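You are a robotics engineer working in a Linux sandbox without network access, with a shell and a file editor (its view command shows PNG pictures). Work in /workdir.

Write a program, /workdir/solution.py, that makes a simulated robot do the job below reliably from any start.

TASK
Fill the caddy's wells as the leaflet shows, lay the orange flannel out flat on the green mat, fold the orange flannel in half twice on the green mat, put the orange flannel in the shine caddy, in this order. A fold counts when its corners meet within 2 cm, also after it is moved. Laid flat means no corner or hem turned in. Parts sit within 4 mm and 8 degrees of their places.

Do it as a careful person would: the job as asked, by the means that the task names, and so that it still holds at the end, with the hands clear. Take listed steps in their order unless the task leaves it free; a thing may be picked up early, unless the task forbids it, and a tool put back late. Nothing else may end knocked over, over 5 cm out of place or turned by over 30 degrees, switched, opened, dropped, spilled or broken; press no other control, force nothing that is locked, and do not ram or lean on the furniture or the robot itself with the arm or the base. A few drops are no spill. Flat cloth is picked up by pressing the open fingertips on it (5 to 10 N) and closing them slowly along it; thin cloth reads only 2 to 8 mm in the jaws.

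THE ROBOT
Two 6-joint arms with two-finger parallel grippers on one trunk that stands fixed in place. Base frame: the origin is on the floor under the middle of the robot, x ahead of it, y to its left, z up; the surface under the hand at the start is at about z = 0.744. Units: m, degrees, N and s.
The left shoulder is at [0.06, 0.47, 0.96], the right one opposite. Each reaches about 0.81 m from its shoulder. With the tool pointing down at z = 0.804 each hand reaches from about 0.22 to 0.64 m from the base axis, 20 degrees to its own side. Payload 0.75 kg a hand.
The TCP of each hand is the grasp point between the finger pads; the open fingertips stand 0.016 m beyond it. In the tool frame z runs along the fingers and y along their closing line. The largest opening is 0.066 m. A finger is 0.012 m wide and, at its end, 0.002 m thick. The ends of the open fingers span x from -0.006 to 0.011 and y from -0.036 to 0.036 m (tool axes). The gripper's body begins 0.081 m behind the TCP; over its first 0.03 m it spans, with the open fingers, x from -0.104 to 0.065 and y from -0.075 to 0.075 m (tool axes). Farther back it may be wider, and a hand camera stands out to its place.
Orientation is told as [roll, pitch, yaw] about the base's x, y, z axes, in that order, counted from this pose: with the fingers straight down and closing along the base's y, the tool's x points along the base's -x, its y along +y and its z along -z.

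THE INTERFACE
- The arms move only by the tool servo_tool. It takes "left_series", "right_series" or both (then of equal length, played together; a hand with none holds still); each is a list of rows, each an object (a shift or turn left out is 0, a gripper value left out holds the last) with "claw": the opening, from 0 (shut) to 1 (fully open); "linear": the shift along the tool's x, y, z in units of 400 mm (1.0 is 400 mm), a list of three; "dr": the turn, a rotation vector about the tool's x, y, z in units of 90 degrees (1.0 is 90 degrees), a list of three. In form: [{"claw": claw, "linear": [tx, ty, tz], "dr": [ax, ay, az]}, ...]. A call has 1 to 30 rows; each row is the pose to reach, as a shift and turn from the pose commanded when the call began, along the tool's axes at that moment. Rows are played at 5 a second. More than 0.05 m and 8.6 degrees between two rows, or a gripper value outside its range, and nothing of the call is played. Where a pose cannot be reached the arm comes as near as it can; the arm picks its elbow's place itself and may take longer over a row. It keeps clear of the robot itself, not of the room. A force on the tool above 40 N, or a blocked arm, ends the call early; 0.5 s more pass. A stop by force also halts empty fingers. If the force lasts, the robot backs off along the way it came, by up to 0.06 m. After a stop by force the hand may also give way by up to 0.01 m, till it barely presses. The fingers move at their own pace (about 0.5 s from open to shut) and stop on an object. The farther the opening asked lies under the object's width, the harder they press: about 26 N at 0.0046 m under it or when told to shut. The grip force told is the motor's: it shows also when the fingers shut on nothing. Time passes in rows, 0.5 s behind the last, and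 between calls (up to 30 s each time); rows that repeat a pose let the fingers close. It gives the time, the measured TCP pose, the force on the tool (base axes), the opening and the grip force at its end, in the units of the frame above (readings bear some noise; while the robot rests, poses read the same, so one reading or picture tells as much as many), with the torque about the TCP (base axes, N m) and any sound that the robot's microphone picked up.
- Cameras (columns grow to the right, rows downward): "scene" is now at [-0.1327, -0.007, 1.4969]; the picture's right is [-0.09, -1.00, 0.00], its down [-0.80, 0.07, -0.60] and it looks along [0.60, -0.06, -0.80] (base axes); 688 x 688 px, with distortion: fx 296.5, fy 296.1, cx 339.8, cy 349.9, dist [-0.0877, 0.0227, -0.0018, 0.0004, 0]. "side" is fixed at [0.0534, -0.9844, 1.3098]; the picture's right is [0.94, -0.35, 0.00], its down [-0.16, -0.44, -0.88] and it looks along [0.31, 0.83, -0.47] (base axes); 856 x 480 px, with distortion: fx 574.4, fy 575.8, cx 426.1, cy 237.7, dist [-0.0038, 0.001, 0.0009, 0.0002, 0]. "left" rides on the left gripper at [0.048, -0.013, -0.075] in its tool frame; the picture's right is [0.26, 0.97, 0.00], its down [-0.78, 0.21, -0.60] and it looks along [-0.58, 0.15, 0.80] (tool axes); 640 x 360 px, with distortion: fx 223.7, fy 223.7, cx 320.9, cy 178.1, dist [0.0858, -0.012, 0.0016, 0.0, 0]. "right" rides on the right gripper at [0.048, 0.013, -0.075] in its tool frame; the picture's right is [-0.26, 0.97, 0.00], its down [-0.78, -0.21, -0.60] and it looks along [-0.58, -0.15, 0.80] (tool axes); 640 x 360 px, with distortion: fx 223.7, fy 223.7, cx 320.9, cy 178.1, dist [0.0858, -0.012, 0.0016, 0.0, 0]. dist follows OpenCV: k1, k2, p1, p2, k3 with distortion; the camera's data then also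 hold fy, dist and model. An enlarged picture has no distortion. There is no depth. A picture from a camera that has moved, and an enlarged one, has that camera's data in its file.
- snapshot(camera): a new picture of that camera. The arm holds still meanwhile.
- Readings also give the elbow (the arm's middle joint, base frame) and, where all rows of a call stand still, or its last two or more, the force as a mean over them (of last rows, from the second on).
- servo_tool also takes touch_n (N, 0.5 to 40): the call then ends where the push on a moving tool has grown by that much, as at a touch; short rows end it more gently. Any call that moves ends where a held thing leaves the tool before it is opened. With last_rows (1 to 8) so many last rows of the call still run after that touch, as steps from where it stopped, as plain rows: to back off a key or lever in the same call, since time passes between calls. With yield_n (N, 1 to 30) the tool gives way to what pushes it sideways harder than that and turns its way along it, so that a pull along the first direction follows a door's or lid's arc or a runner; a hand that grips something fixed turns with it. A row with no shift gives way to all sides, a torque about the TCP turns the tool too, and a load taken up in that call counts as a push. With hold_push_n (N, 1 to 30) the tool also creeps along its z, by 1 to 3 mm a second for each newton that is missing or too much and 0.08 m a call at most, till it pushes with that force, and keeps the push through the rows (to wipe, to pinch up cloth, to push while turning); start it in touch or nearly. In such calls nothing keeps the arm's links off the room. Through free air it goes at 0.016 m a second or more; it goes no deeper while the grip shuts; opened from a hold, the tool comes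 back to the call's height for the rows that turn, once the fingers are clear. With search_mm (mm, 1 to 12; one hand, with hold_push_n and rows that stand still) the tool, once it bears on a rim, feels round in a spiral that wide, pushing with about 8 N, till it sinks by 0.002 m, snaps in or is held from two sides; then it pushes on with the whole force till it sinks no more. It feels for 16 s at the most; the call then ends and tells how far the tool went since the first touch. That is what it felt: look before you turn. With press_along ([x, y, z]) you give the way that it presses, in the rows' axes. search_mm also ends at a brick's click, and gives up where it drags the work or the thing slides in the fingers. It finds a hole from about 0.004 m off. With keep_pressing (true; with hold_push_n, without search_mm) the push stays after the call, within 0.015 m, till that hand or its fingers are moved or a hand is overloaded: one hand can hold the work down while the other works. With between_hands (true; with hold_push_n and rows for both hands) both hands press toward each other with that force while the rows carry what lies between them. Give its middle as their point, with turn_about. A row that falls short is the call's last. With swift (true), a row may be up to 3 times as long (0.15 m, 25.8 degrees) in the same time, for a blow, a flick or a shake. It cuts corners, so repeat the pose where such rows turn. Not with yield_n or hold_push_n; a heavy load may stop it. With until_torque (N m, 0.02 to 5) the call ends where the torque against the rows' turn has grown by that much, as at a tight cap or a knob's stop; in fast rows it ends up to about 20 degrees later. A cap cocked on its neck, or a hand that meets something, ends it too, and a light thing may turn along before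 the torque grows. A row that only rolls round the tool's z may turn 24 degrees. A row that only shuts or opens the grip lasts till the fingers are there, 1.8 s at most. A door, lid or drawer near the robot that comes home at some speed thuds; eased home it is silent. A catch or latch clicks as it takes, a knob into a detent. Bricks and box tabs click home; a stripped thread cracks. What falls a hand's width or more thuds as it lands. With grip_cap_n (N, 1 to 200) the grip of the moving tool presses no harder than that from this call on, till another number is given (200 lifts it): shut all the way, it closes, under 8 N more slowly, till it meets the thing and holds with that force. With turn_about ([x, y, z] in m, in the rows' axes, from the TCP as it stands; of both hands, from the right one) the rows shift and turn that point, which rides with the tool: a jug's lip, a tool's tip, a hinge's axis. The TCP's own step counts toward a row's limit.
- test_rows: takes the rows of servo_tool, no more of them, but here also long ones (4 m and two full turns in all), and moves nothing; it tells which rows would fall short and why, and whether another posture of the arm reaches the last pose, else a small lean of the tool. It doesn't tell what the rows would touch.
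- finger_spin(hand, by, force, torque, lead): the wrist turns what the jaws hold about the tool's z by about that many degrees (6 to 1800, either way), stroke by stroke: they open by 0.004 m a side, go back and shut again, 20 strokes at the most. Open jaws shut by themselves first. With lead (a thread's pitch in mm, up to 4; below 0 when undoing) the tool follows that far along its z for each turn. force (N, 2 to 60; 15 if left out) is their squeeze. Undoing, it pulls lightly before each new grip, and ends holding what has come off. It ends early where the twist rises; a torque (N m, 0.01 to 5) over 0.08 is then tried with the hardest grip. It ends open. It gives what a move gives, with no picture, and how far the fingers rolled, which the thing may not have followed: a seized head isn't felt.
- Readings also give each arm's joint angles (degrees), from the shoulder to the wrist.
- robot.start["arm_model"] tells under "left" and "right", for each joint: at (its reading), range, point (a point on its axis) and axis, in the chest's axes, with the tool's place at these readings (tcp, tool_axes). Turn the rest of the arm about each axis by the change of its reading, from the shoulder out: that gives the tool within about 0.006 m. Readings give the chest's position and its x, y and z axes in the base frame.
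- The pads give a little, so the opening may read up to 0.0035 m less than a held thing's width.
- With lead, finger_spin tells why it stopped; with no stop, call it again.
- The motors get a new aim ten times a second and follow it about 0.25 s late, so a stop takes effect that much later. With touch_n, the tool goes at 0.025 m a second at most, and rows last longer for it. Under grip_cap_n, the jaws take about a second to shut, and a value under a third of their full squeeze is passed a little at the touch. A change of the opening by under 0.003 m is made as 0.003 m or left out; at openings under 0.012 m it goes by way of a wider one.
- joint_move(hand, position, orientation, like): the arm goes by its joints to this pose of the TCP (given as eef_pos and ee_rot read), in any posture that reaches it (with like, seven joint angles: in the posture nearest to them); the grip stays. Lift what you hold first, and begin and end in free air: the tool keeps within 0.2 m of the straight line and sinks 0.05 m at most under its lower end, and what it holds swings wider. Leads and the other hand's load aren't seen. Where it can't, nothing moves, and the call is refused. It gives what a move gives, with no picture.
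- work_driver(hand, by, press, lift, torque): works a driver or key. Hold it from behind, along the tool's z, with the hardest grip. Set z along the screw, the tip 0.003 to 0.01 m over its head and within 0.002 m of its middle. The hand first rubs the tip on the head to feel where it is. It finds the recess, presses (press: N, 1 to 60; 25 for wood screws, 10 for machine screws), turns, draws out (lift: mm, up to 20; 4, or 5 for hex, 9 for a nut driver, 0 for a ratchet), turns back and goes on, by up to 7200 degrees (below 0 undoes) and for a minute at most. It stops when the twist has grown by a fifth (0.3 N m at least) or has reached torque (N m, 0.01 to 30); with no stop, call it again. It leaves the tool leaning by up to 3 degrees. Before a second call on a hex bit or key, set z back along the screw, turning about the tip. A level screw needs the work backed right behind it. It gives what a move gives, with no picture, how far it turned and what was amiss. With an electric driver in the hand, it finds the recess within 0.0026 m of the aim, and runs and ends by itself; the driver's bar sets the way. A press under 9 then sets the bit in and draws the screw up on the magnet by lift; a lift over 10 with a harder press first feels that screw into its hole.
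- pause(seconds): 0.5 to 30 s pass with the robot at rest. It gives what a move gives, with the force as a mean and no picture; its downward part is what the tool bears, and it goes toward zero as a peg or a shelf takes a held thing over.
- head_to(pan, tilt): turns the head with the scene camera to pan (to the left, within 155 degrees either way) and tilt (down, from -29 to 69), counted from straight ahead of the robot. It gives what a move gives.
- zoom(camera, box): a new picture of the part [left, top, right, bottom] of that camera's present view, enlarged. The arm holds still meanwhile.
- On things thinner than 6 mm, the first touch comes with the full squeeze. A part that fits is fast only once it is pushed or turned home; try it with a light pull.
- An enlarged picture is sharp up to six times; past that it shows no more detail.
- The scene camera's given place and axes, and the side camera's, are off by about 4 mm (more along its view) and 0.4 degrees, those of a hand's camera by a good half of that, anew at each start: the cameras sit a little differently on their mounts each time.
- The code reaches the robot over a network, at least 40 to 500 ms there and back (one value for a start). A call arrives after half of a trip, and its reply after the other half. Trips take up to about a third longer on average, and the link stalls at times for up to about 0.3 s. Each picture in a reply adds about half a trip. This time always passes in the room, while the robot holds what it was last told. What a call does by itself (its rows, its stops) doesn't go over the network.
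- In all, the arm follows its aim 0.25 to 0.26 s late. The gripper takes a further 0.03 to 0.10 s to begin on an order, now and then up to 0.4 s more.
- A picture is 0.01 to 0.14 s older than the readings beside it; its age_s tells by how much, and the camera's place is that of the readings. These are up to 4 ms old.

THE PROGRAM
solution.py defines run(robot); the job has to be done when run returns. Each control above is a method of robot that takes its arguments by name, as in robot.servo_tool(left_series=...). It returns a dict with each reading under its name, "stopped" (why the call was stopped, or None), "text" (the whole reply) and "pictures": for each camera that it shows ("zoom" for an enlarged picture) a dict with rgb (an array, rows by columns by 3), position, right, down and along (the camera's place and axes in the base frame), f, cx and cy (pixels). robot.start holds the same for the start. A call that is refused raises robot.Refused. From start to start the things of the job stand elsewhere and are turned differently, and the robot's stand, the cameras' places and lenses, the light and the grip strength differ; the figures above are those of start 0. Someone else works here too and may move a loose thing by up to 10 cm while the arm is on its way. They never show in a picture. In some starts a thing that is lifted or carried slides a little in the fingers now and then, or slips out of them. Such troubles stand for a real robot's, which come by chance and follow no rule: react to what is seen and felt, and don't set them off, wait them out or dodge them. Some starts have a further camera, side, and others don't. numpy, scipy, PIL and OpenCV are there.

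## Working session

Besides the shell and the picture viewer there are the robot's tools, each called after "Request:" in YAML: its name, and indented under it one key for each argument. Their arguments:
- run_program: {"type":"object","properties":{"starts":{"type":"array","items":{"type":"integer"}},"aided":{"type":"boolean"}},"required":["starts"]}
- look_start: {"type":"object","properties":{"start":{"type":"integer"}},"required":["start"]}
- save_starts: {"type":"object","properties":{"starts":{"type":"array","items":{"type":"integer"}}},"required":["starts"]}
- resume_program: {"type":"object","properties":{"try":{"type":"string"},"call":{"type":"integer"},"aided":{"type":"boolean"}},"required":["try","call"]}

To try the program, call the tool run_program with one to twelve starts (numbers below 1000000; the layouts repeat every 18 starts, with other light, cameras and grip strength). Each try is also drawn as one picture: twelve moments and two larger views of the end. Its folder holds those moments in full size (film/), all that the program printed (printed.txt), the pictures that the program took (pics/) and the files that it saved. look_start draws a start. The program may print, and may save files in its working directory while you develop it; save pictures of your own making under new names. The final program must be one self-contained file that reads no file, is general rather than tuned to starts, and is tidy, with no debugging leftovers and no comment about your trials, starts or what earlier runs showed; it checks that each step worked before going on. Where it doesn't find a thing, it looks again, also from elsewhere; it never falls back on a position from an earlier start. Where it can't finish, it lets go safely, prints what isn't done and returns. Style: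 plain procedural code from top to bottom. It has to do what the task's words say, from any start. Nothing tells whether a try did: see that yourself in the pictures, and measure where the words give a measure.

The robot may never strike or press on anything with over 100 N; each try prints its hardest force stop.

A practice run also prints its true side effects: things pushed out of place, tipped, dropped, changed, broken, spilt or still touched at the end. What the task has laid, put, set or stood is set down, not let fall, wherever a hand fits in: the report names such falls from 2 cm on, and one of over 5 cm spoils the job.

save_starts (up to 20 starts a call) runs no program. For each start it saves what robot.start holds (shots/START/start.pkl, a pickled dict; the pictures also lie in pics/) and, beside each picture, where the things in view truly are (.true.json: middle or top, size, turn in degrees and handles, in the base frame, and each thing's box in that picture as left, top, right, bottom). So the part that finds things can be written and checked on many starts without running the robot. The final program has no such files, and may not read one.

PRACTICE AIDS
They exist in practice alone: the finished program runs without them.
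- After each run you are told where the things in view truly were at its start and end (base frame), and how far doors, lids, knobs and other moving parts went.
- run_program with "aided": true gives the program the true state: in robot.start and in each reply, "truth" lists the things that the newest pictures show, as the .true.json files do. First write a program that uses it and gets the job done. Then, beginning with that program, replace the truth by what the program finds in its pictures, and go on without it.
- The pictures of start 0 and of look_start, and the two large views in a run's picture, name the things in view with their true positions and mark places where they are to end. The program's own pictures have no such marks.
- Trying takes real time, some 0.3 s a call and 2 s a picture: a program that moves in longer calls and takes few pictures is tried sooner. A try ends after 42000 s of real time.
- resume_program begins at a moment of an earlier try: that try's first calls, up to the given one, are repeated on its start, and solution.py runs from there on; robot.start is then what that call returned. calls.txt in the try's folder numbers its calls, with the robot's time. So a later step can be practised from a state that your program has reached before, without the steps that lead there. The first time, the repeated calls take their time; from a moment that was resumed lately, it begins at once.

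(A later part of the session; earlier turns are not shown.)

```bash
cd /workdir && cat dev/35_flannel.py dev/40_cloth.py
```

```text
# ---------------------------------------------------------------- seeing the flannel

FLANNEL = 0.27  # the length of its sides
FIRST_STRIPE = 0.064  # how far from each hem a red stripe runs
STRIPE_STEP = 0.075
SPREAD = 0.016  # a hem that shows less amiss than this has nothing turned in
CLOTH_Z = 0.745
CELL = 0.001


def tints_at(view, points):
    """The warmth, redness and glow seen at points. The flannel's warmth is over 1 where it faces the camera, less on folds."""
    colours = sample(log_colours(view, 0.6), project(view, points))
    red, green, blue = np.moveaxis(np.where(colours > 0, colours - state["bench"], 0), -1, 0)
    redness = red - green - 0.39 * (red - blue)
    red = np.where(colours[..., 0] > math.log(256), np.maximum(red, green + 0.7 * (green - blue)), red)  # overexposed
    return red - blue, redness, 1.8 * red - blue


def stripes_in(warmth, redness, mask):
    """How much redder than the rest of the flannel each place is, without the sheen of its slopes."""
    return redness - np.median(redness[mask]) - 0.25 * np.maximum(np.median(warmth[mask]) - warmth, 0)


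def map_flannel(view, low, high, cell=CELL):
    """Maps of the flannel from above, or None."""
    grid = level_grid(low, high, cell, CLOTH_Z)
    warmth, redness, glow = tints_at(view, grid)
    over_caddy = np.all(np.abs(to_frame(state["caddy"], grid)[..., :2] - [0.008, -0.008]) < CADDY_HALF + 0.012 + cell, -1)
    cores = patches(opened(glow > 1.0, 3), 0.0004 / cell ** 2)
    near = cv2.distanceTransform(np.uint8(~np.any(cores, 0)), cv2.DIST_L2, 3) * cell < 0.012 if cores else False
    found = patches(near & np.where(over_caddy, glow > 1.0, warmth > 0.4), 0.008 / cell ** 2)
    if not found:
        return None
    mask = max(found, key=lambda patch: np.maximum(glow[patch] - 1.1, 0).sum())
    return {"grid": grid, "warmth": warmth, "stripes": stripes_in(warmth, redness, mask), "mask": filled(mask)}


def outline_of(flannel):
    """The outline as evenly spaced points, anticlockwise from above."""
    rows = max(cv2.findContours(flannel["mask"].astype(np.uint8), cv2.RETR_EXTERNAL, cv2.CHAIN_APPROX_NONE)[0], key=len)
    points = gaussian_filter1d(flannel["grid"][rows[:, 0, 1], rows[:, 0, 0]], 0.8, axis=0, mode="wrap")
    if cv2.contourArea(points[:, :2].astype(np.float32), True) < 0:
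        points = points[::-1]
    points = np.r_[points, points[:1]]
    run = np.r_[0, np.cumsum(np.linalg.norm(np.diff(points, axis=0), axis=1))]
    return np.stack([np.interp(np.arange(0, run[-1], CELL), run, points[:, k]) for k in range(3)], -1)


def mapped(flannel, name, points):
    """Values of one of the flannel's maps at points."""
    cells = (np.asarray(points) - flannel["grid"][0, 0])[..., 1::-1] / CELL
    return sample(flannel[name].astype(np.float32), cells)


def stripe_depths(flannel, start, end, parts=3):
    """How far to the left of a line a stripe runs along it, in so many parts of its length."""
    depths = np.arange(0.011, 0.102, CELL)
    lines = start + np.linspace(0.04, 0.96, 60)[:, None, None] * (end - start) + depths[:, None] * np.cross(UP, unit(end - start))
    redness = gaussian_filter1d(mapped(flannel, "stripes", lines), 1.0, axis=1)
    contrast = np.clip(redness[:, 7:-7] - np.maximum(redness[:, :-14], redness[:, 14:]), -0.02, 0.15)
    return depths[7:-7][contrast.reshape(parts, 60 // parts, -1).mean(1).argmax(1)]


def dent_depths(flannel, start, end):
    """How far to the left of a line the flannel begins, at a hundred places along it."""
    depths = np.arange(-0.02, 0.08, CELL)
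    lines = np.linspace(start, end, 100)[:, None] + depths[:, None] * np.cross(UP, unit(end - start))
    return depths[((mapped(flannel, "mask", lines) > 0.5) | (depths == depths[-1])).argmax(1)]


def courses(outline, blur):
    """The bearing of the outline at each of its points, smoothed over so many of them."""
    tangents = gaussian_filter1d(outline, blur, axis=0, order=1, mode="wrap")
    return np.arctan2(tangents[:, 1], tangents[:, 0])


def stripe_contrast(flannel, starts, bearings, reaches):
    """How clearly a stripe runs along each ray from starts, up to 1."""
    ways = np.stack([np.cos(bearings), np.sin(bearings), 0 * bearings], -1)[..., None, None, :]
    points = starts[..., None, None, :] + reaches[:, None, None] * ways + np.c_[[-0.007, 0.0, 0.007]] * np.cross(UP, ways)
    redness = np.where(mapped(flannel, "mask", points) > 0.99, mapped(flannel, "stripes", points), np.nan)
    return np.nan_to_num(np.clip(redness[..., 1] - redness[..., ::2].max(-1), -0.05, 0.2)).mean(-1) / 0.2


def hem_signs(flannel):
    """For each point of the outline: how clearly a stripe meets it squarely, and how much it looks like a thin edge."""
    outline, course = flannel["outline"], courses(flannel["outline"], 12)
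    slants = np.radians(np.arange(-60, 61, 7.5))
    contrast = stripe_contrast(flannel, outline[:, None], course[:, None] + math.pi / 2 + slants, np.arange(0.004, 0.032, 0.002))
    best = contrast.max(1)
    crossing = (best == maximum_filter1d(best, 31, mode="wrap")) * np.clip(3 * best - 0.5, 0, 1) * np.exp(
        -(slants[contrast.argmax(1)] / 0.6) ** 4)
    inward = np.stack([-np.sin(course), np.cos(course), 0 * course], -1)
    beside = stripe_contrast(flannel, outline[:, None] + np.c_[np.arange(0.052, 0.071, 0.002)] * inward[:, None],
                             np.repeat(course[:, None], 10, 1), np.arange(-0.012, 0.013, 0.003)).max(1)
    return crossing, np.clip(2 * beside, 0, 1), mapped(flannel, "warmth", outline + 0.003 * inward) - np.percentile(flannel["warmth"][flannel["mask"]], 60)


def find_hems(flannel):
    """Stretches of the outline, running anticlockwise, each with a score that tells how much it looks like a hem.

    Three stripes cross a hem squarely, and a fourth runs beside it."""
    outline, fine = flannel["outline"], courses(flannel["outline"], 4)
    bends = np.abs(wrapped(np.roll(fine, -10) - np.roll(fine, 10)))
    kinks = (bends > 0.85) & (bends == maximum_filter1d(bends, 15, mode="wrap"))
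    crossing, beside, rim = hem_signs(flannel)
    runs = []
    for middle in {*np.flatnonzero(crossing > 0.1), *range(0, len(outline), 40)}:
        halves, stripes = [], 0.6 * crossing[middle]
        for way in (-1, 1):
            half = (middle + way * np.arange(170)) % len(outline)
            stripe = 55 + np.argmax(crossing[half[55:100]])
            crossed = crossing[half[stripe]] * (np.abs(wrapped(fine[half[:stripe - 8]] - fine[middle])).max() < 1.2)
            first, last = (stripe + 10, stripe + 60) if crossed > 0.1 else (0, 135)
            halves.append(half[:first + np.argmax(np.r_[kinks[half[first:last]], True]) + 1])
            stripes += crossed
        run = np.r_[halves[0][:0:-1], halves[1]]
        chord = outline[run[-1]] - outline[run[0]]
        length = np.linalg.norm(chord)
        if length > 0.13:
            runs.append(((0.3 + stripes) * (1 + beside[run].mean()) * math.exp(2 * min(np.median(rim[run]), -0.1))
                         * length ** 3 / (CELL * len(run)) ** 2 * (1 - 0.25 * unit(chord)[1]), run))
    hems = []
    for score, run in sorted(runs, key=lambda run: -run[0]):
        if not any(run[len(run) // 2] in hem for _, hem in hems):
            hems.append((score, run))
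    return [(score, outline[hem]) for score, hem in hems]


def near_hem(flannel, yaw):
    """The left and right corner of the edge that faces the robot, and by how much it differs from a spread hem."""
    outline = outline_of(flannel)
    depth = outline @ heading(yaw)
    edge = outline[(depth < depth.min() + 0.06) & (np.abs(wrapped(courses(outline, 4) - yaw + math.pi / 2)) < 0.9)]
    dx, dy, x, y = cv2.fitLine(edge[:, :2].astype(np.float32) / CELL, cv2.DIST_HUBER, 0, 0.01, 0.01).ravel()
    frame = (x * CELL, y * CELL, yaw + wrapped(math.atan2(dy, dx) + math.pi / 2 - yaw, math.pi))
    local = to_frame(frame, flannel["grid"][flannel["mask"]])
    ends = np.percentile(local[local[:, 0] < 0.04, 1], (99.8, 0.2))
    left, right = from_frame(frame, [[0.0, end, CLOTH_Z] for end in ends])
    gaps = np.linalg.norm(outline - np.array([left, right])[:, None], axis=2).min(1)
    state["why"] = np.round(1000 * np.array([*gaps, np.abs(dent_depths(flannel, left, right)[6:-6]).max(), *(stripe_depths(flannel, left, right) - FIRST_STRIPE), ends[0] - ends[1]]))
    return left, right, max(*gaps, np.abs(dent_depths(flannel, left, right)[6:-6]).max(), 0.7 * abs(ends[0] - ends[1] - FLANNEL),
                            np.abs(stripe_depths(flannel, left, right) - FIRST_STRIPE).max())


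def fit_box(outline):
    """The corners where the four straight sides of an outline meet: far left, near left, near right, far right."""
    yaw = wrapped(math.radians(cv2.minAreaRect(outline[:, :2].astype(np.float32))[2]), math.pi / 2)
    local = to_frame((0, 0, yaw), outline)
    low, high = local.min(0), local.max(0)
    sides = []
    for axis, bound in ((0, high), (1, high), (0, low), (1, low)):
        share = (local[:, 1 - axis] - low[1 - axis]) / (high - low)[1 - axis]
        side = outline[(np.abs(local[:, axis] - bound[axis]) < 0.4 * (high - low)[axis]) & (np.abs(share - 0.5) < 0.36)]
        if len(side) < 10:
            return from_frame((0, 0, yaw), [[high[0], high[1], CLOTH_Z], [low[0], high[1], CLOTH_Z],
                                            [low[0], low[1], CLOTH_Z], [high[0], low[1], CLOTH_Z]])
        dx, dy, x, y = cv2.fitLine(side[:, :2].astype(np.float32) / CELL, cv2.DIST_HUBER, 0, 0.01, 0.01).ravel()
        sides.append(np.cross([x * CELL, y * CELL, 1.0], [dx, dy, 0.0]))
    meets = np.cross(sides, np.roll(sides, -1, 0))
    return np.c_[meets[:, :2] / meets[:, 2:], [CLOTH_Z] * 4]


def middle_line(flannel, bearings):
    """The middle one of the three stripes that run across one of these bearings, and how clearly they show."""
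    points = flannel["grid"][flannel["mask"]][::3] - flannel["middle"]
    redness = np.clip(flannel["stripes"][flannel["mask"]][::3], -0.03, 0.15)
    found = []
    for angle in bearings:
        bins = np.clip(np.round(points @ heading(angle) / CELL).astype(int) + 150, 0, 300)
        profile = gaussian_filter1d(np.bincount(bins, redness, 301), 1.5) - gaussian_filter1d(np.bincount(bins, redness, 301), 8)
        comb = sum(profile[150 + step - 37:150 + step + 38] for step in round(STRIPE_STEP / CELL) * np.array([-1, 0, 1]))
        found.append((comb.max() / redness.size / redness.std(), angle, (comb.argmax() - 37) * CELL + flannel["middle"] @ heading(angle)))
    clearness, angle, offset = max(found)
    return np.r_[heading(angle)[:2], -offset], clearness


def fit_square(flannel):
    """Where the stripes say that the corners of a nearly open flannel belong, in the order of its box; and how clearly."""
    lines, clearness = zip(*(middle_line(flannel, flannel["frame"][2] + np.radians(about + np.arange(-20, 20, 0.5))) for about in (0, 90)))
    meets = np.array([np.cross(lines[0] - [0, 0, ahead * FLANNEL / 2], lines[1] - [0, 0, left * FLANNEL / 2])
                      for ahead, left in ((1, 1), (-1, 1), (-1, -1), (1, -1))])
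    return np.c_[meets[:, :2] / meets[:, 2:], [CLOTH_Z] * 4], min(clearness)


def flaws_of(flannel):
    """The places just inside the hems that lie bare, worst first: each with how far the flannel is from it, and which way."""
    square = flannel["square"]
    inward = np.array([level(square.mean(0) - corner) for corner in square])
    places = np.linspace(square + 0.012 * inward, np.roll(square + 0.012 * inward, -1, 0), 4, endpoint=False)
    places[0] = square + 0.008 * inward
    flaws = []
    for place in places.reshape(-1, 3):
        offsets = place - flannel["outline"]
        distances = np.linalg.norm(offsets, axis=1)
        if mapped(flannel, "mask", place) < 0.5:
            beyond = place + 0.01 * level(offsets[distances.argmin()] + 0.001 * level(place - square.mean(0))) - flannel["outline"]
            reaches = np.linalg.norm(beyond, axis=1)
            flaws.append((distances.min(), place, level(beyond[reaches < reaches.min() + 0.004].mean(0))))
    return sorted(flaws, key=lambda flaw: -flaw[0])


def frame_of(corners):
    return np.r_[corners.mean(0)[:2], bearing(corners[0] + corners[3] - corners[1] - corners[2])]


def describe(flannel):
    flannel["outline"] = outline_of(flannel)
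    flannel["middle"] = flannel["grid"][flannel["mask"]].mean(0)
    flannel["area"] = flannel["mask"].sum() * CELL ** 2
    flannel["box"] = box = fit_box(flannel["outline"])
    flannel["sides"] = np.linalg.norm(box - np.roll(box, 1, 0), axis=1)
    flannel["gaps"] = np.linalg.norm(flannel["outline"] - box[:, None], axis=2).min(1)
    flannel["dents"] = np.array([dent_depths(flannel, box[k], box[(k + 1) % 4]) for k in range(4)])
    flannel["tucks"] = FIRST_STRIPE - np.array([stripe_depths(flannel, box[k], box[(k + 1) % 4]) for k in range(4)])
    flannel["frame"] = frame_of(box)
    flannel["square"], flannel["clearness"] = fit_square(flannel)
    return flannel


def look_at_flannel():
    """Finds the flannel in a wide view and maps it from an enlarged one. The hands must be out of the way."""
    for attempt in range(3):
        view = scene_view()
        state["bench"] = bench_seen(view)
        rough = map_flannel(view, BENCH_LOW, BENCH_HIGH, 0.003)
        if rough is not None:
            points = rough["grid"][rough["mask"]]
            low, high = points.min(0) - 0.025, points.max(0) + 0.025
            flannel = map_flannel(scene_zoom(corners_of(np.r_[(low + high)[:2] / 2, 0], (high - low) / 2, CLOTH_Z)),
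                                  low, high)
            if flannel is not None:
                return describe(flannel)
    raise Trouble("the flannel was not found")


# ---------------------------------------------------------------- handling cloth


def pressing(hand, point, facing, pitch=0, tilt=np.zeros(3)):
    """A free pose with both fingertips on the surface at a point, pitched about as asked, or None."""
    for lean in sorted(range(-44, 45, 2), key=lambda lean: abs(lean - pitch)):
        heel = 0.0035 + 0.003 * abs(math.sin(math.radians(lean)))
        pose = leaning(hand, surface_at(point) + heel * UP, facing, heading(facing), [lean], tilt)
        if pose is not None:
            return pose
    return None


def thickness(hand):
    """What the shut jaws hold, with what their squeeze takes away."""
    return opening(hand) + 0.000022 * state["readings"][hand + "_finger_force"]


def holding(hands):
    return all(opening(hand) > 0.001 for hand in hands)


def bear_down(hands, push):
    """Has the motors press the fingertips straight down with a force, where they stand."""
    aims = {}
    for hand in hands:
        q, first = readings_for(hand, *state["goal"][hand]), state["aim"][hand]
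        state["push"][hand], state["going"][hand] = push, np.array([0.0, push > 0, 0.0, 0.0, 0.0, 0.0])
        aims[hand] = [blend(hand, first, motor_aim(hand, q, state["going"][hand]), share, False) for share in (0.25, 0.5, 0.75, 1.0)]
    play(aims)


def slide_jaws(shifts, width):
    """Brings the pressing jaws slowly to a width, while each hand moves by its shift. Near their end they shut at once."""
    first, starts, push = max(opening(hand) for hand in shifts), goals(shifts), max(state["push"].values())
    for _ in range(4):
        now = max(opening(hand) for hand in shifts)
        widths = np.linspace(now, width, math.ceil(abs(width - now) / 0.0045 + 1e-6) + 1)[1:]
        widths = np.repeat(np.r_[widths[:-1][widths[:-1] > 0.012], width], 2)
        shares = (np.convolve(np.r_[now, widths], [0.5, 0.5], "valid") - first) / (width - first)
        if not follow({hand: [shifted(starts[hand], shift * share) for share in shares] for hand, shift in shifts.items()},
                      widths=widths)["stopped"]:
            break
        for hand, shift in shifts.items():
            state["goal"][hand] = shifted(starts[hand], shift * (opening(hand) - first) / (width - first))
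        bear_down(shifts, push)
    set_jaws({hand: width for hand in shifts})


def rise(hands, shift):
    """Lifts the hands off the surface that they pressed on."""
    bear_down(hands, 0.0)
    go(goals(hands), shift, step=0.012)


def press(poses, push):
    """Sets the fingertips down exactly, from just above, and presses."""
    go(poses, 0.004 * UP, step=0.007)
    settle(poses, 0.0008, 3)
    go(poses, step=0.004)
    bear_down(poses, push)


def pinch(poses, shifts, width, push=8.0, lift=0.02 * UP):
    """From above their poses, presses the open fingertips on the cloth, closes them along it and lifts a little.

    Each hand moves by its shift as the jaws gather the cloth. One that stays empty tries again, more firmly."""
    empty = poses
    for more in (0.0, 3.0):
        go(empty, 0.025 * UP, step=0.02, jaws=width)
        press(empty, push + more)
        peek(empty, "push")
        slide_jaws({hand: shifts[hand] for hand in empty}, 0.0)
        peek(empty, "shut")
        rise(empty, lift)
        peek(empty, "up")
        empty = {hand: pose for hand, pose in empty.items() if thickness(hand) < 0.0017}
        if not empty:
            return True
    return False


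def let_go(hands):
    """Opens the jaws over the cloth and lifts them clear of it."""
    set_jaws({hand: 0.04 for hand in hands}, 4)
    go(goals(hands), 0.06 * UP, step=0.02)


def pat(point):
    """Presses the cloth down at a point with the shut fingertips of the nearer hand."""
    hand = nearer_first(point)[0]
    pose = pressing(hand, point, bearing(outward(hand, point)))
    if pose is not None:
        approach({hand: pose}, 0.1)
        go({hand: pose}, 0.04 * UP, step=0.02, jaws=0.0)
        settle([hand], 0.001, 2)
        go({hand: pose}, 0.003 * UP, step=0.006)
        bear_down([hand], 10.0)
        rise([hand], 0.08 * UP)


def drag(starts, ends):
    """Presses the shut fingertips of both hands on the cloth at two points and slides it. False if they can't reach."""
    for hands, facing in itertools.product((HANDS, HANDS[::-1]), np.radians([70, 55, 40, 25, 10])):
        first, last = ({hand: pressing(hand, point, -SIDE[hand] * facing, 10) for hand, point in zip(hands, points)}
                       for points in (starts, ends))
        if None not in [*first.values(), *last.values()] and apart(first) and apart(last):
            approach(first)
            go(first, 0.02 * UP, step=0.02, jaws=0.0)
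            press(first, 5.0)
            go(last, step=0.008)
            rise(HANDS, 0.06 * UP)
            return True
    return False


def slide_flannel(flannel, place):
    """Draws the open flannel to a place by the two quarters that lead. False if the hands can't do that."""
    corners, frame = corners_of((0.0, 0.0, 0.0), (0.095, 0.095), CLOTH_Z), frame_of(flannel["square"])
    lead = corners[np.argsort(corners @ to_frame(frame, np.r_[place[:2], 0.0]))[2:]]
    lead = lead[np.argsort(-lead[:, 1])]
    log("SLIDE", frame, place)
    return drag(from_frame(frame, lead), from_frame(place, lead))
```

```bash
cd /workdir && cat dev/45_hems.py dev/47_iron.py dev/50_flatten.py
```

```text
# ---------------------------------------------------------------- holding the flannel by a hem

HEM = 0.03  # how much of a hem is gathered into the jaws
HEM_WIDTH = 0.04
SIDE_GAP = 0.018  # how far from its ends both hands pinch a hem
HANGING = 0.24  # how far the flannel hangs down from them
FACE_TO_FACE, BACK_TO_BACK = 14, -18  # the pitch of the hands. Back to back, they come much nearer to each other
# Reach and rise of the hands as the free hem meets the mat. It has to brush the mat first, or it tucks under.
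BRUSH = ((-0.087, 0.042), (-0.087, 0.022), (-0.04, 0.009), (0.008, -0.004), (0.053, -0.036), (0.097, -0.077), (0.14, -0.108),
         (0.18, -0.132))


def line_of(left, right):
    """The middle, bearing and length of the line from a point on the right to one on the left."""
    return (left + right) / 2, bearing(left - right), np.linalg.norm((left - right)[:2])


def hem_spot(hem, index):
    """A point of a hem, and the way into the flannel from there."""
    near = hem[max(index - 14, 0):index + 15]
    return near.mean(0), np.cross(UP, level(near[-1] - near[0]))


def hem_grip(hand, spot, toward, pitch, roll=0.0, depth=HEM - HEM_WIDTH / 2):
    """A pose with the jaws across a hem, their middle so deep inside a spot, or None. With a roll, the outer finger bears.

    The fingers lean along the hem toward a point. With a pitch below zero, the hand has its back to that point."""
    point, inward = spot
    inside, along = point + depth * inward, np.cross(inward, UP)
    if np.all(np.abs(to_frame(state["caddy"], inside)[:2]) < CADDY_HALF + 0.025):
        return None
    facing = bearing(along if (along @ (toward - point) > 0) == (pitch >= 0) else -along)
    return pressing(hand, inside, facing, pitch, roll * inward)


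def hem_grips(spots, least=FACE_TO_FACE, **options):
    """Poses of both hands at two spots of a hem, or None if they have no room there."""
    for pitch in least + np.sign(least) * np.array([0, 8, 16]):
        poses = {hand: hem_grip(hand, spots[hand], spots[other(hand)][0], pitch, **options) for hand in HANDS}
        if None in poses.values():
            break
        if apart(poses):
            return poses
    return None


def come_over(poses):
    """Brings leaning hands over their poses from the side of their wrists, so that they keep clear of each other."""
    approach({hand: shifted(pose, -0.06 * at_height(pose[1][:, 2], 0.0)) for hand, pose in poses.items()})


def pinch_hem(poses, spots):
    """Gathers a hem against the fingers that stand on the cloth. False, with the hands clear, if one stays empty."""
    come_over(poses)
    if pinch(poses, {hand: (HEM_WIDTH / 2 + 0.001) * spots[hand][1] for hand in poses}, HEM_WIDTH):
        log("HEM", ["%.4f" % thickness(hand) for hand in poses])
        return True
    let_go(poses)
    return False


def hem_hold(place, reach, height, hold):
    """Poses of the hands at a height over the mat and so far beyond a place. The hold is their span and their pitch."""
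    middle, across, (span, pitch) = from_frame(place, [reach, 0.0, MAT_Z + height]), place[2] + math.pi / 2, hold
    return side_by_side({hand: (middle + SIDE[hand] * span / 2 * heading(across), place[2] - SIDE[hand] * np.sign(pitch) * math.pi / 2,
                                -SIDE[hand] * abs(pitch) * heading(across)) for hand in HANDS})


def carry_hem(place, stages, hold, step):
    """Takes the hem in both hands through stages, each a reach beyond a place and a height."""
    path = [hem_hold(place, reach, height, hold) for reach, height in stages]
    follow({hand: [poses[hand] for poses in path] for hand in HANDS}, step=step)


def brush_stages(place, length):
    """The stages that land a hem, this far below the hands, at a place. They keep clear of the robot's stand."""
    reaches, rises = np.transpose(BRUSH)
    lacking = np.maximum(PLATFORM_X + 0.025 - place[0] - reaches[:3], 0)
    return np.c_[reaches + np.r_[lacking, lacking[2] * np.array([0.6, 0.4, 0.2, 0.0, 0.0])], length + rises]


def lift_by_hem(poses, spots, hold, place):
    """Both hands pinch a hem, peel the flannel off and carry it to a place. False if they missed."""
    if not pinch_hem(poses, spots):
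        return False
    middle, across, _ = line_of(held_point("left"), held_point("right"))
    peeled = np.r_[(middle + 0.04 * (spots["left"][1] + spots["right"][1]))[:2], across - math.pi / 2]
    reach, height = brush_stages(place, HANGING)[0]
    way = np.r_[from_frame(place, [reach, 0.0, 0.0])[:2] - peeled[:2], wrapped(place[2] - peeled[2])]
    path = [hem_hold(peeled, 0.0, 0.18, hold)] + [hem_hold(peeled + share * way, 0.0, height, hold) for share in np.linspace(0, 1, 5)]
    follow({hand: [poses[hand] for poses in path] for hand in HANDS}, step=0.025)
    return holding(HANDS)


def land_hem(place, hold, lowerings):
    """Lands the free hem of the hanging flannel at a place, and again from other heights till it lies spread there.

    Gives the frame at the middle of that hem, or None if it isn't spread, and the frame that the hands went along."""
    region = corners_of(np.r_[from_frame(place, [0.03, 0, 0])[:2], place[2]], (0.1, FLANNEL / 2 + 0.05), CLOTH_Z)
    track, free, miss = place, None, np.zeros(3)
    for count, (lower, change) in enumerate(zip(lowerings, np.diff(lowerings, prepend=0.0))):
        track = np.r_[from_frame(track, [change, 0.0, 0.0] - miss)[:2], place[2]]
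        stages = brush_stages(track, HANGING - lower)
        if count:
            carry_hem(track, [(0.09, stages[0, 1])], hold, 0.03)
        carry_hem(track, stages[:2], hold, 0.025)
        peek(HANDS, "hang")
        carry_hem(track, stages[2:], hold, 0.06)
        flannel = map_flannel(scene_zoom(region), region.min(0), region.max(0))
        VIEWS[-1][1]["tag"] = "look free"; cloth("free")
        if flannel is None or not holding(HANDS):
            return None, track
        left, right, flaw = near_hem(flannel, place[2])
        log("FREE", np.ravel([to_frame(place, c)[:2] for c in (left, right)]), "flaw %.3f" % flaw)
        middle, across, _ = line_of(left, right)
        free = np.r_[middle[:2], across - math.pi / 2] if flaw < SPREAD else None
        miss = to_frame(place, middle) * (flaw < SPREAD, flaw < 2 * SPREAD, 0.0)
        if free is not None and miss[0] > -0.017 and abs(miss[1]) < 0.012:
            break
    return free, track


def leaflet_room(start):
    """How far the hands may reach beyond a frame, short of the leaflet."""
    return MAT_HALF - 0.012 - to_frame(state["mat"], np.r_[start[:2], 0.0])[0]


def sweep_hem(start, reach, end, hold, height):
    """Lets the hem go, so far beyond a frame, and sweeps its gathered flap over with the nearer fingers."""
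    set_jaws({hand: 0.022 for hand in HANDS}, 3)
    end = min(end, leaflet_room(start))
    carry_hem(start, [((reach + end) / 2, 0.015), (end, height)], hold, 0.008)
    peek(HANDS, "swept")
    go(goals(HANDS), 0.045 * UP, step=0.02)


def lay_out(start, hold):
    """Lays the rest of the flannel down beyond its landed hem."""
    reach = min(FLANNEL - HEM, leaflet_room(start))
    carry_hem(start, [(reach - 0.02, 0.06), (reach, 0.018)], hold, 0.02)
    sweep_hem(start, reach, reach + 0.048, hold, 0.01)


def near_spots(flannel, gaps):
    """The spots for both hands near the ends of the near hem, so that its corners can't curl."""
    left, right, _ = near_hem(flannel, flannel["frame"][2])
    along, dents = level(right - left), dent_depths(flannel, left, right)
    ends = [end + SIDE[hand] * gap * along + np.median(dent) * np.cross(UP, along)
            for hand, end, gap, dent in zip(HANDS, (left, right), gaps, (dents[3:15], dents[-15:-3]))]
    return {hand: (end, np.cross(UP, level(ends[1] - ends[0]))) for hand, end in zip(HANDS, ends)}


# ---------------------------------------------------------------- smoothing hems

STROKE = {"roll": -2.5, "depth": FULL_OPENING / 2}  # the inner finger bears, and the outer one ends on the spot
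CRIMP = {"depth": 0.023}


def stroke(poses, inward):
    """One finger of each hand holds the cloth down while the other strokes it outward, till the jaws stand open at their pose."""
    firsts = {hand: shifted(pose, FULL_OPENING / 2 * inward) for hand, pose in poses.items()}
    come_over(firsts)
    go(firsts, 0.03 * UP, step=0.02, jaws=0.0)
    press(firsts, 6.0)
    slide_jaws({hand: -FULL_OPENING / 2 * inward for hand in poses}, FULL_OPENING)
    peek(poses, "swept")
    rise(poses, 0.035 * UP)


def crimp(poses):
    """Raises a low ridge behind a hem and opens it again, so that the hem stays down."""
    go(poses, 0.035 * UP, step=0.02, jaws=0.038)
    peek(poses, "opened")
    press(poses, 8.0)
    set_jaws({hand: 0.022 for hand in poses}, 6)
    set_jaws({hand: 0.044 for hand in poses}, 8)
    rise(poses, 0.06 * UP)


def iron_spot(point, inward, is_hem=True):
    """One hand strokes the cloth out toward a point, and crimps it if the hem lies there. False if no hand reaches it."""
    for slant, hand in itertools.product(np.radians([0, 20, -20, 40, -40]), nearer_first(point)):
        spot = point, heading(bearing(inward) + slant)
        stroking, crimping = (hem_grip(hand, spot, point + outward(hand, point), 0, **options) for options in (STROKE, CRIMP))
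        if stroking and is_free(hand, *shifted(stroking, STROKE["depth"] * spot[1]), 0.0):
            log("STROKE", hand, point, "%.0f" % math.degrees(bearing(spot[1])), is_hem and bool(crimping))
            park([other(hand)])
            stroke({hand: stroking}, spot[1])
            if is_hem and crimping:
                crimp({hand: crimping})
            return True
    return False


def far_spots(left, right):
    """The spots for both hands at the very ends of a far hem."""
    along = level(right - left)
    return {hand: (end + SIDE[hand] * 0.008 * along, np.cross(along, UP)) for hand, end in zip(HANDS, (left, right))}


def iron_hem(left, right, pitch):
    """Strokes out and crimps both ends of the far hem, with both hands at once where they have room."""
    spots = far_spots(left, right)
    stroking, crimping = (hem_grips(spots, pitch, **options) for options in (STROKE, CRIMP))
    log("IRON", left, right, bool(stroking and crimping))
    if stroking and crimping:
        stroke(stroking, spots["left"][1])
        crimp(crimping)
    else:
        for spot in spots.values():
            iron_spot(*spot)


# ---------------------------------------------------------------- laying the flannel flat

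def work_place():
    """The frame on the mat where the flannel is to lie: as near the middle between the arms as the mat allows."""
    wanted = to_frame(state["mat"], [0.425, 0.0, 0.0]) * (0.55, 1.0, 1.0)
    return np.r_[from_frame(state["mat"], np.clip(wanted, (-0.038, -0.038, 0.0), (0.042, 0.038, 0.0)))[:2], state["mat"][2]]


def landing():
    """The frame at the middle of the flannel's near hem, when it lies at that place."""
    return np.r_[from_frame(work_place(), [-FLANNEL / 2, 0.0, 0.0])[:2], state["mat"][2]]


def lane():
    """The frame at which both hands take a hem best, clear of the caddy and of the bench's edge."""
    return np.array([landing()[0], max(landing()[1], 0.0), state["mat"][2]])


def is_open(flannel):
    """Whether the flannel lies in one layer, with nothing turned in but perhaps some hems or corners."""
    flaws = flaws_of(flannel)
    log("OPEN? %.0f" % (1000 * flannel["clearness"]), ["%.0f" % (1000 * flaw[0]) for flaw in flaws])
    return flannel["area"] > 0.82 * FLANNEL ** 2 and flannel["clearness"] > 0.0078 and all(flaw[0] < 0.07 for flaw in flaws)


def is_flat(flannel):
    return is_open(flannel) and flannel["area"] > 0.98 * FLANNEL ** 2 and all(flaw[0] < 0.005 for flaw in flaws_of(flannel))


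def overhang(corners):
    return np.abs(to_frame(state["mat"], corners)[:, :2]).max() - MAT_HALF


def is_in_place(flannel):
    """Whether the open flannel lies at its place, or so near it that both hands can work on its far and its near hem."""
    square = flannel["square"]
    off = np.abs(square - corners_of(work_place(), (FLANNEL / 2, FLANNEL / 2), CLOTH_Z)).max()
    return off < 0.008 or (off < 0.03 and overhang(square) < 0.002 and hem_grips(far_spots(*square[::3]), **CRIMP)
                           and hem_grips(near_spots(flannel, (SIDE_GAP, SIDE_GAP))))


def trail(hand):
    """Lifts the held flannel till it hangs free and trails it to the left, between the arms."""
    point, end = held_point(hand), np.array([lane()[0] + 0.06, 0.18 + lane()[1] if hand == "left" else 0.15, 0.0])
    start, facing = at_height([end[0], max(end[1] - 0.45, state["mat"][1] - 0.15)], 0.0), -SIDE[hand] * math.pi / 2
    rolls = [wrapped(angle - bearing(outward(hand, place))) for angle, place in ((facing_of(hand), point), (facing, start))]
    path = []
    for share, z in ((0.0, 0.86), (0.1, 1.0), (0.3, 1.12), (0.6, 1.13), (1.0, 1.11)):
        place = at_height(point + share * (start - point), z)
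        path.append(carrying(hand, place, bearing(outward(hand, place)) + rolls[0] + share * (rolls[1] - rolls[0])))
    follow({hand: path}, step=0.04)
    follow({hand: [carrying(hand, at_height(start + share * (end - start), MAT_Z + height), facing)
                   for share, height in ((0.3, 0.3), (0.58, 0.23), (0.82, 0.11), (0.93, 0.035), (1.0, 0.012))]}, step=0.03)


def release():
    """Lays down whatever the hands hold and clears them away."""
    held = [hand for hand in HANDS if 0.001 < opening(hand) < 0.015]
    if len(held) == 1 and held_point(held[0])[2] > MAT_Z + 0.06:
        park([other(held[0])])
        trail(held[0])
    if held:
        let_go(held)
    park(HANDS)


def hang_out(flannel):
    """One hand lifts the flannel by a place as far from its middle as it can reach, and trails it between the arms."""
    depths = cv2.distanceTransform(flannel["mask"].astype(np.uint8), cv2.DIST_L2, 3) * CELL
    points = flannel["grid"][::6, ::6][depths[::6, ::6] > 0.015]
    for point in points[np.argsort(-np.linalg.norm(points - flannel["middle"], axis=1))]:
        hand, in_caddy = "left" if point[1] > 0 else "right", to_frame(state["caddy"], point)
        if np.all(np.abs(in_caddy - TRAY_MIDDLE)[:2] < 0.07) or np.any(np.abs(in_caddy[:2]) > CADDY_HALF + 0.03):
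            pose = pressing(hand, point, bearing(outward(hand, point)))
            if pose is not None:
                log("HANG OUT", hand, point)
                approach({hand: pose})
                if pinch({hand: pose}, {hand: np.zeros(3)}, HEM_WIDTH):
                    trail(hand)
                return
    raise Trouble("the flannel is out of reach")


def draw(hem):
    """One hand pinches a hem toward its leading end and pulls it to the lane. False if no hand can do that."""
    side = "left" if hem[len(hem) // 2][1] > lane()[1] else "right"
    target = at_height([max(lane()[0] + 0.025, 0.33), lane()[1] - SIDE[side] * 0.04], MAT_Z + 0.03)
    for share, hand in itertools.product((0.22, 0.12, 0.0, -0.15), (side, other(side))):
        point, inward = spot = hem_spot(hem, round(len(hem) * (0.5 + SIDE[side] * share)))
        if np.linalg.norm((target - point)[:2]) < 0.05 or level(target - point) @ inward > 0.4:
            continue
        pose = hem_grip(hand, spot, point + SIDE[hand] * np.cross(inward, UP), 0)
        if pose is not None:
            log("DRAW", hand, point, "%.0f" % math.degrees(bearing(inward)), target)
            if pinch_hem({hand: pose}, {hand: spot}):
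                facing = lane()[2] - SIDE[hand] * math.pi / 2 - SIDE[side] * 0.17
                follow({hand: [carrying(hand, at_height(point + 0.1 * (target - point), target[2]), facing_of(hand)),
                               carrying(hand, target, facing), carrying(hand, target - 0.014 * UP, facing)]}, step=0.02)
                go(goals([hand]), -HEM_WIDTH / 2 * heading(lane()[2]), step=0.005, jaws=HEM_WIDTH)
                go(goals([hand]), 0.06 * UP, step=0.02)
            return True
    return False


def turned_in(flannel, hem):
    """The width of a strip that is turned in along the side at the start of a hem and at its end, of a nearly open flannel."""
    first, last = (np.linalg.norm(flannel["box"] - end, axis=1).argmin() for end in (hem[0], hem[-1]))
    amiss = np.median(np.abs(flannel["tucks"][[first - 1, last]]), 1)
    lacking = FLANNEL - np.linalg.norm(flannel["box"][first] - flannel["box"][last])
    return lacking * (amiss == amiss.max()) * (0.015 < lacking < 0.045 and flannel["area"] > 0.8 * FLANNEL ** 2)


def turn_over(flannel, hem):
    """Both hands lift the flannel by the ends of a hem and lay it down away from the robot. False if they have no room."""
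    strips = turned_in(flannel, hem)
    gaps = np.round((SIDE_GAP + strips[:, None] + [0.0, 0.015, 0.03]) / CELL).astype(int)
    for (first, last), hands in itertools.product(sorted(itertools.product(*gaps), key=sum), (HANDS, HANDS[::-1])):
        spots = dict(zip(hands, (hem_spot(hem, first), hem_spot(hem, len(hem) - 1 - last))))
        poses = hem_grips(spots) if spots["left"][0][1] > spots["right"][0][1] - 0.05 else None
        if poses is not None:
            course = np.r_[hem[first:len(hem) - last:25], [hem[-1 - last]]]
            hold = min(np.linalg.norm(np.diff(course, axis=0), axis=1).sum(), FLANNEL - 2 * SIDE_GAP), FACE_TO_FACE
            place = landing() if len(hem) * CELL > 0.8 * FLANNEL else lane()
            log("TURN", hands[0], first, last, len(hem), np.ravel([spots[h][0][:2] for h in hands]), "span %.3f" % hold[0])
            if lift_by_hem(poses, spots, hold, place):
                free, track = land_hem(place, hold, (0.0, 0.012))
                lay_out(track if free is None else np.r_[free[0], track[1:]], hold)
            return True
    return False


def open_out(flannel):
    """Turns the flannel over by a likely hem, or draws a much likelier one within reach. False if neither can be done."""
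    moves = [(weight * score, weight, hem) for score, hem in find_hems(flannel)[:4] for weight in (1.0, 0.4)]
    return any(turn_over(flannel, hem) if weight == 1.0 else draw(hem)
               for _, weight, hem in sorted(moves, key=lambda move: -move[0]))


def stroke_out(flannel, stroked):
    """Strokes out the worst flaw, but none near a place where that was in vain: there the cloth is tucked under.

    Adds it to those that were stroked. False if none is left."""
    flaws = flaws_of(flannel)
    vain = [flaw for flaw in flaws for lacking, place, _ in stroked
            if np.linalg.norm(flaw[1] - place) < 0.03 and flaw[0] > lacking - 0.006]
    for lacking, place, way in flaws:
        if not any(np.linalg.norm(place - near) < 0.1 or way @ along > 0.9 for _, near, along in vain):
            stroked.append((lacking, place, way))
            short = max(2 * lacking - 0.042, 0.0)
            if iron_spot(place + (0.006 - short) * way, -way, short == 0):
                return True
    return False


def smooth_out(flannel):
    """Puts the open flannel in its place, strokes out what is turned in on top and irons the hem that was held. Gives its map."""
    stroked, slides, ironed = [], 0, False
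    while is_open(flannel) and len(stroked) < 10:
        if not is_in_place(flannel) and slides < 2 and slide_flannel(flannel, work_place()):
            slides += 1
        elif not ironed and all(flaw[0] < 0.025 for flaw in flaws_of(flannel)):
            iron_hem(*flannel["square"][::3], FACE_TO_FACE)
            ironed = True
        elif not stroke_out(flannel, stroked):
            break
        park(HANDS)
        flannel = seen("look round smooth")[0]
    return flannel


def lay_flat():
    """Works on the flannel until it lies flat on the mat, and gives its map."""
    best, idle = 0.0, 0
    for count in range(STYLE["rounds"]):
        flannel = smooth_out(seen("look round%d" % count)[0])
        if is_flat(flannel) and overhang(flannel["square"]) < 0.01:
            return flannel
        idle = 0 if flannel["area"] > min(1.05 * best, 0.8 * FLANNEL ** 2) else idle + 1
        best = max(best, flannel["area"])
        if idle == 4 or not open_out(flannel):
            best = 0.0
            hang_out(flannel)
        release()
    raise Trouble("the flannel would not lie flat")
```

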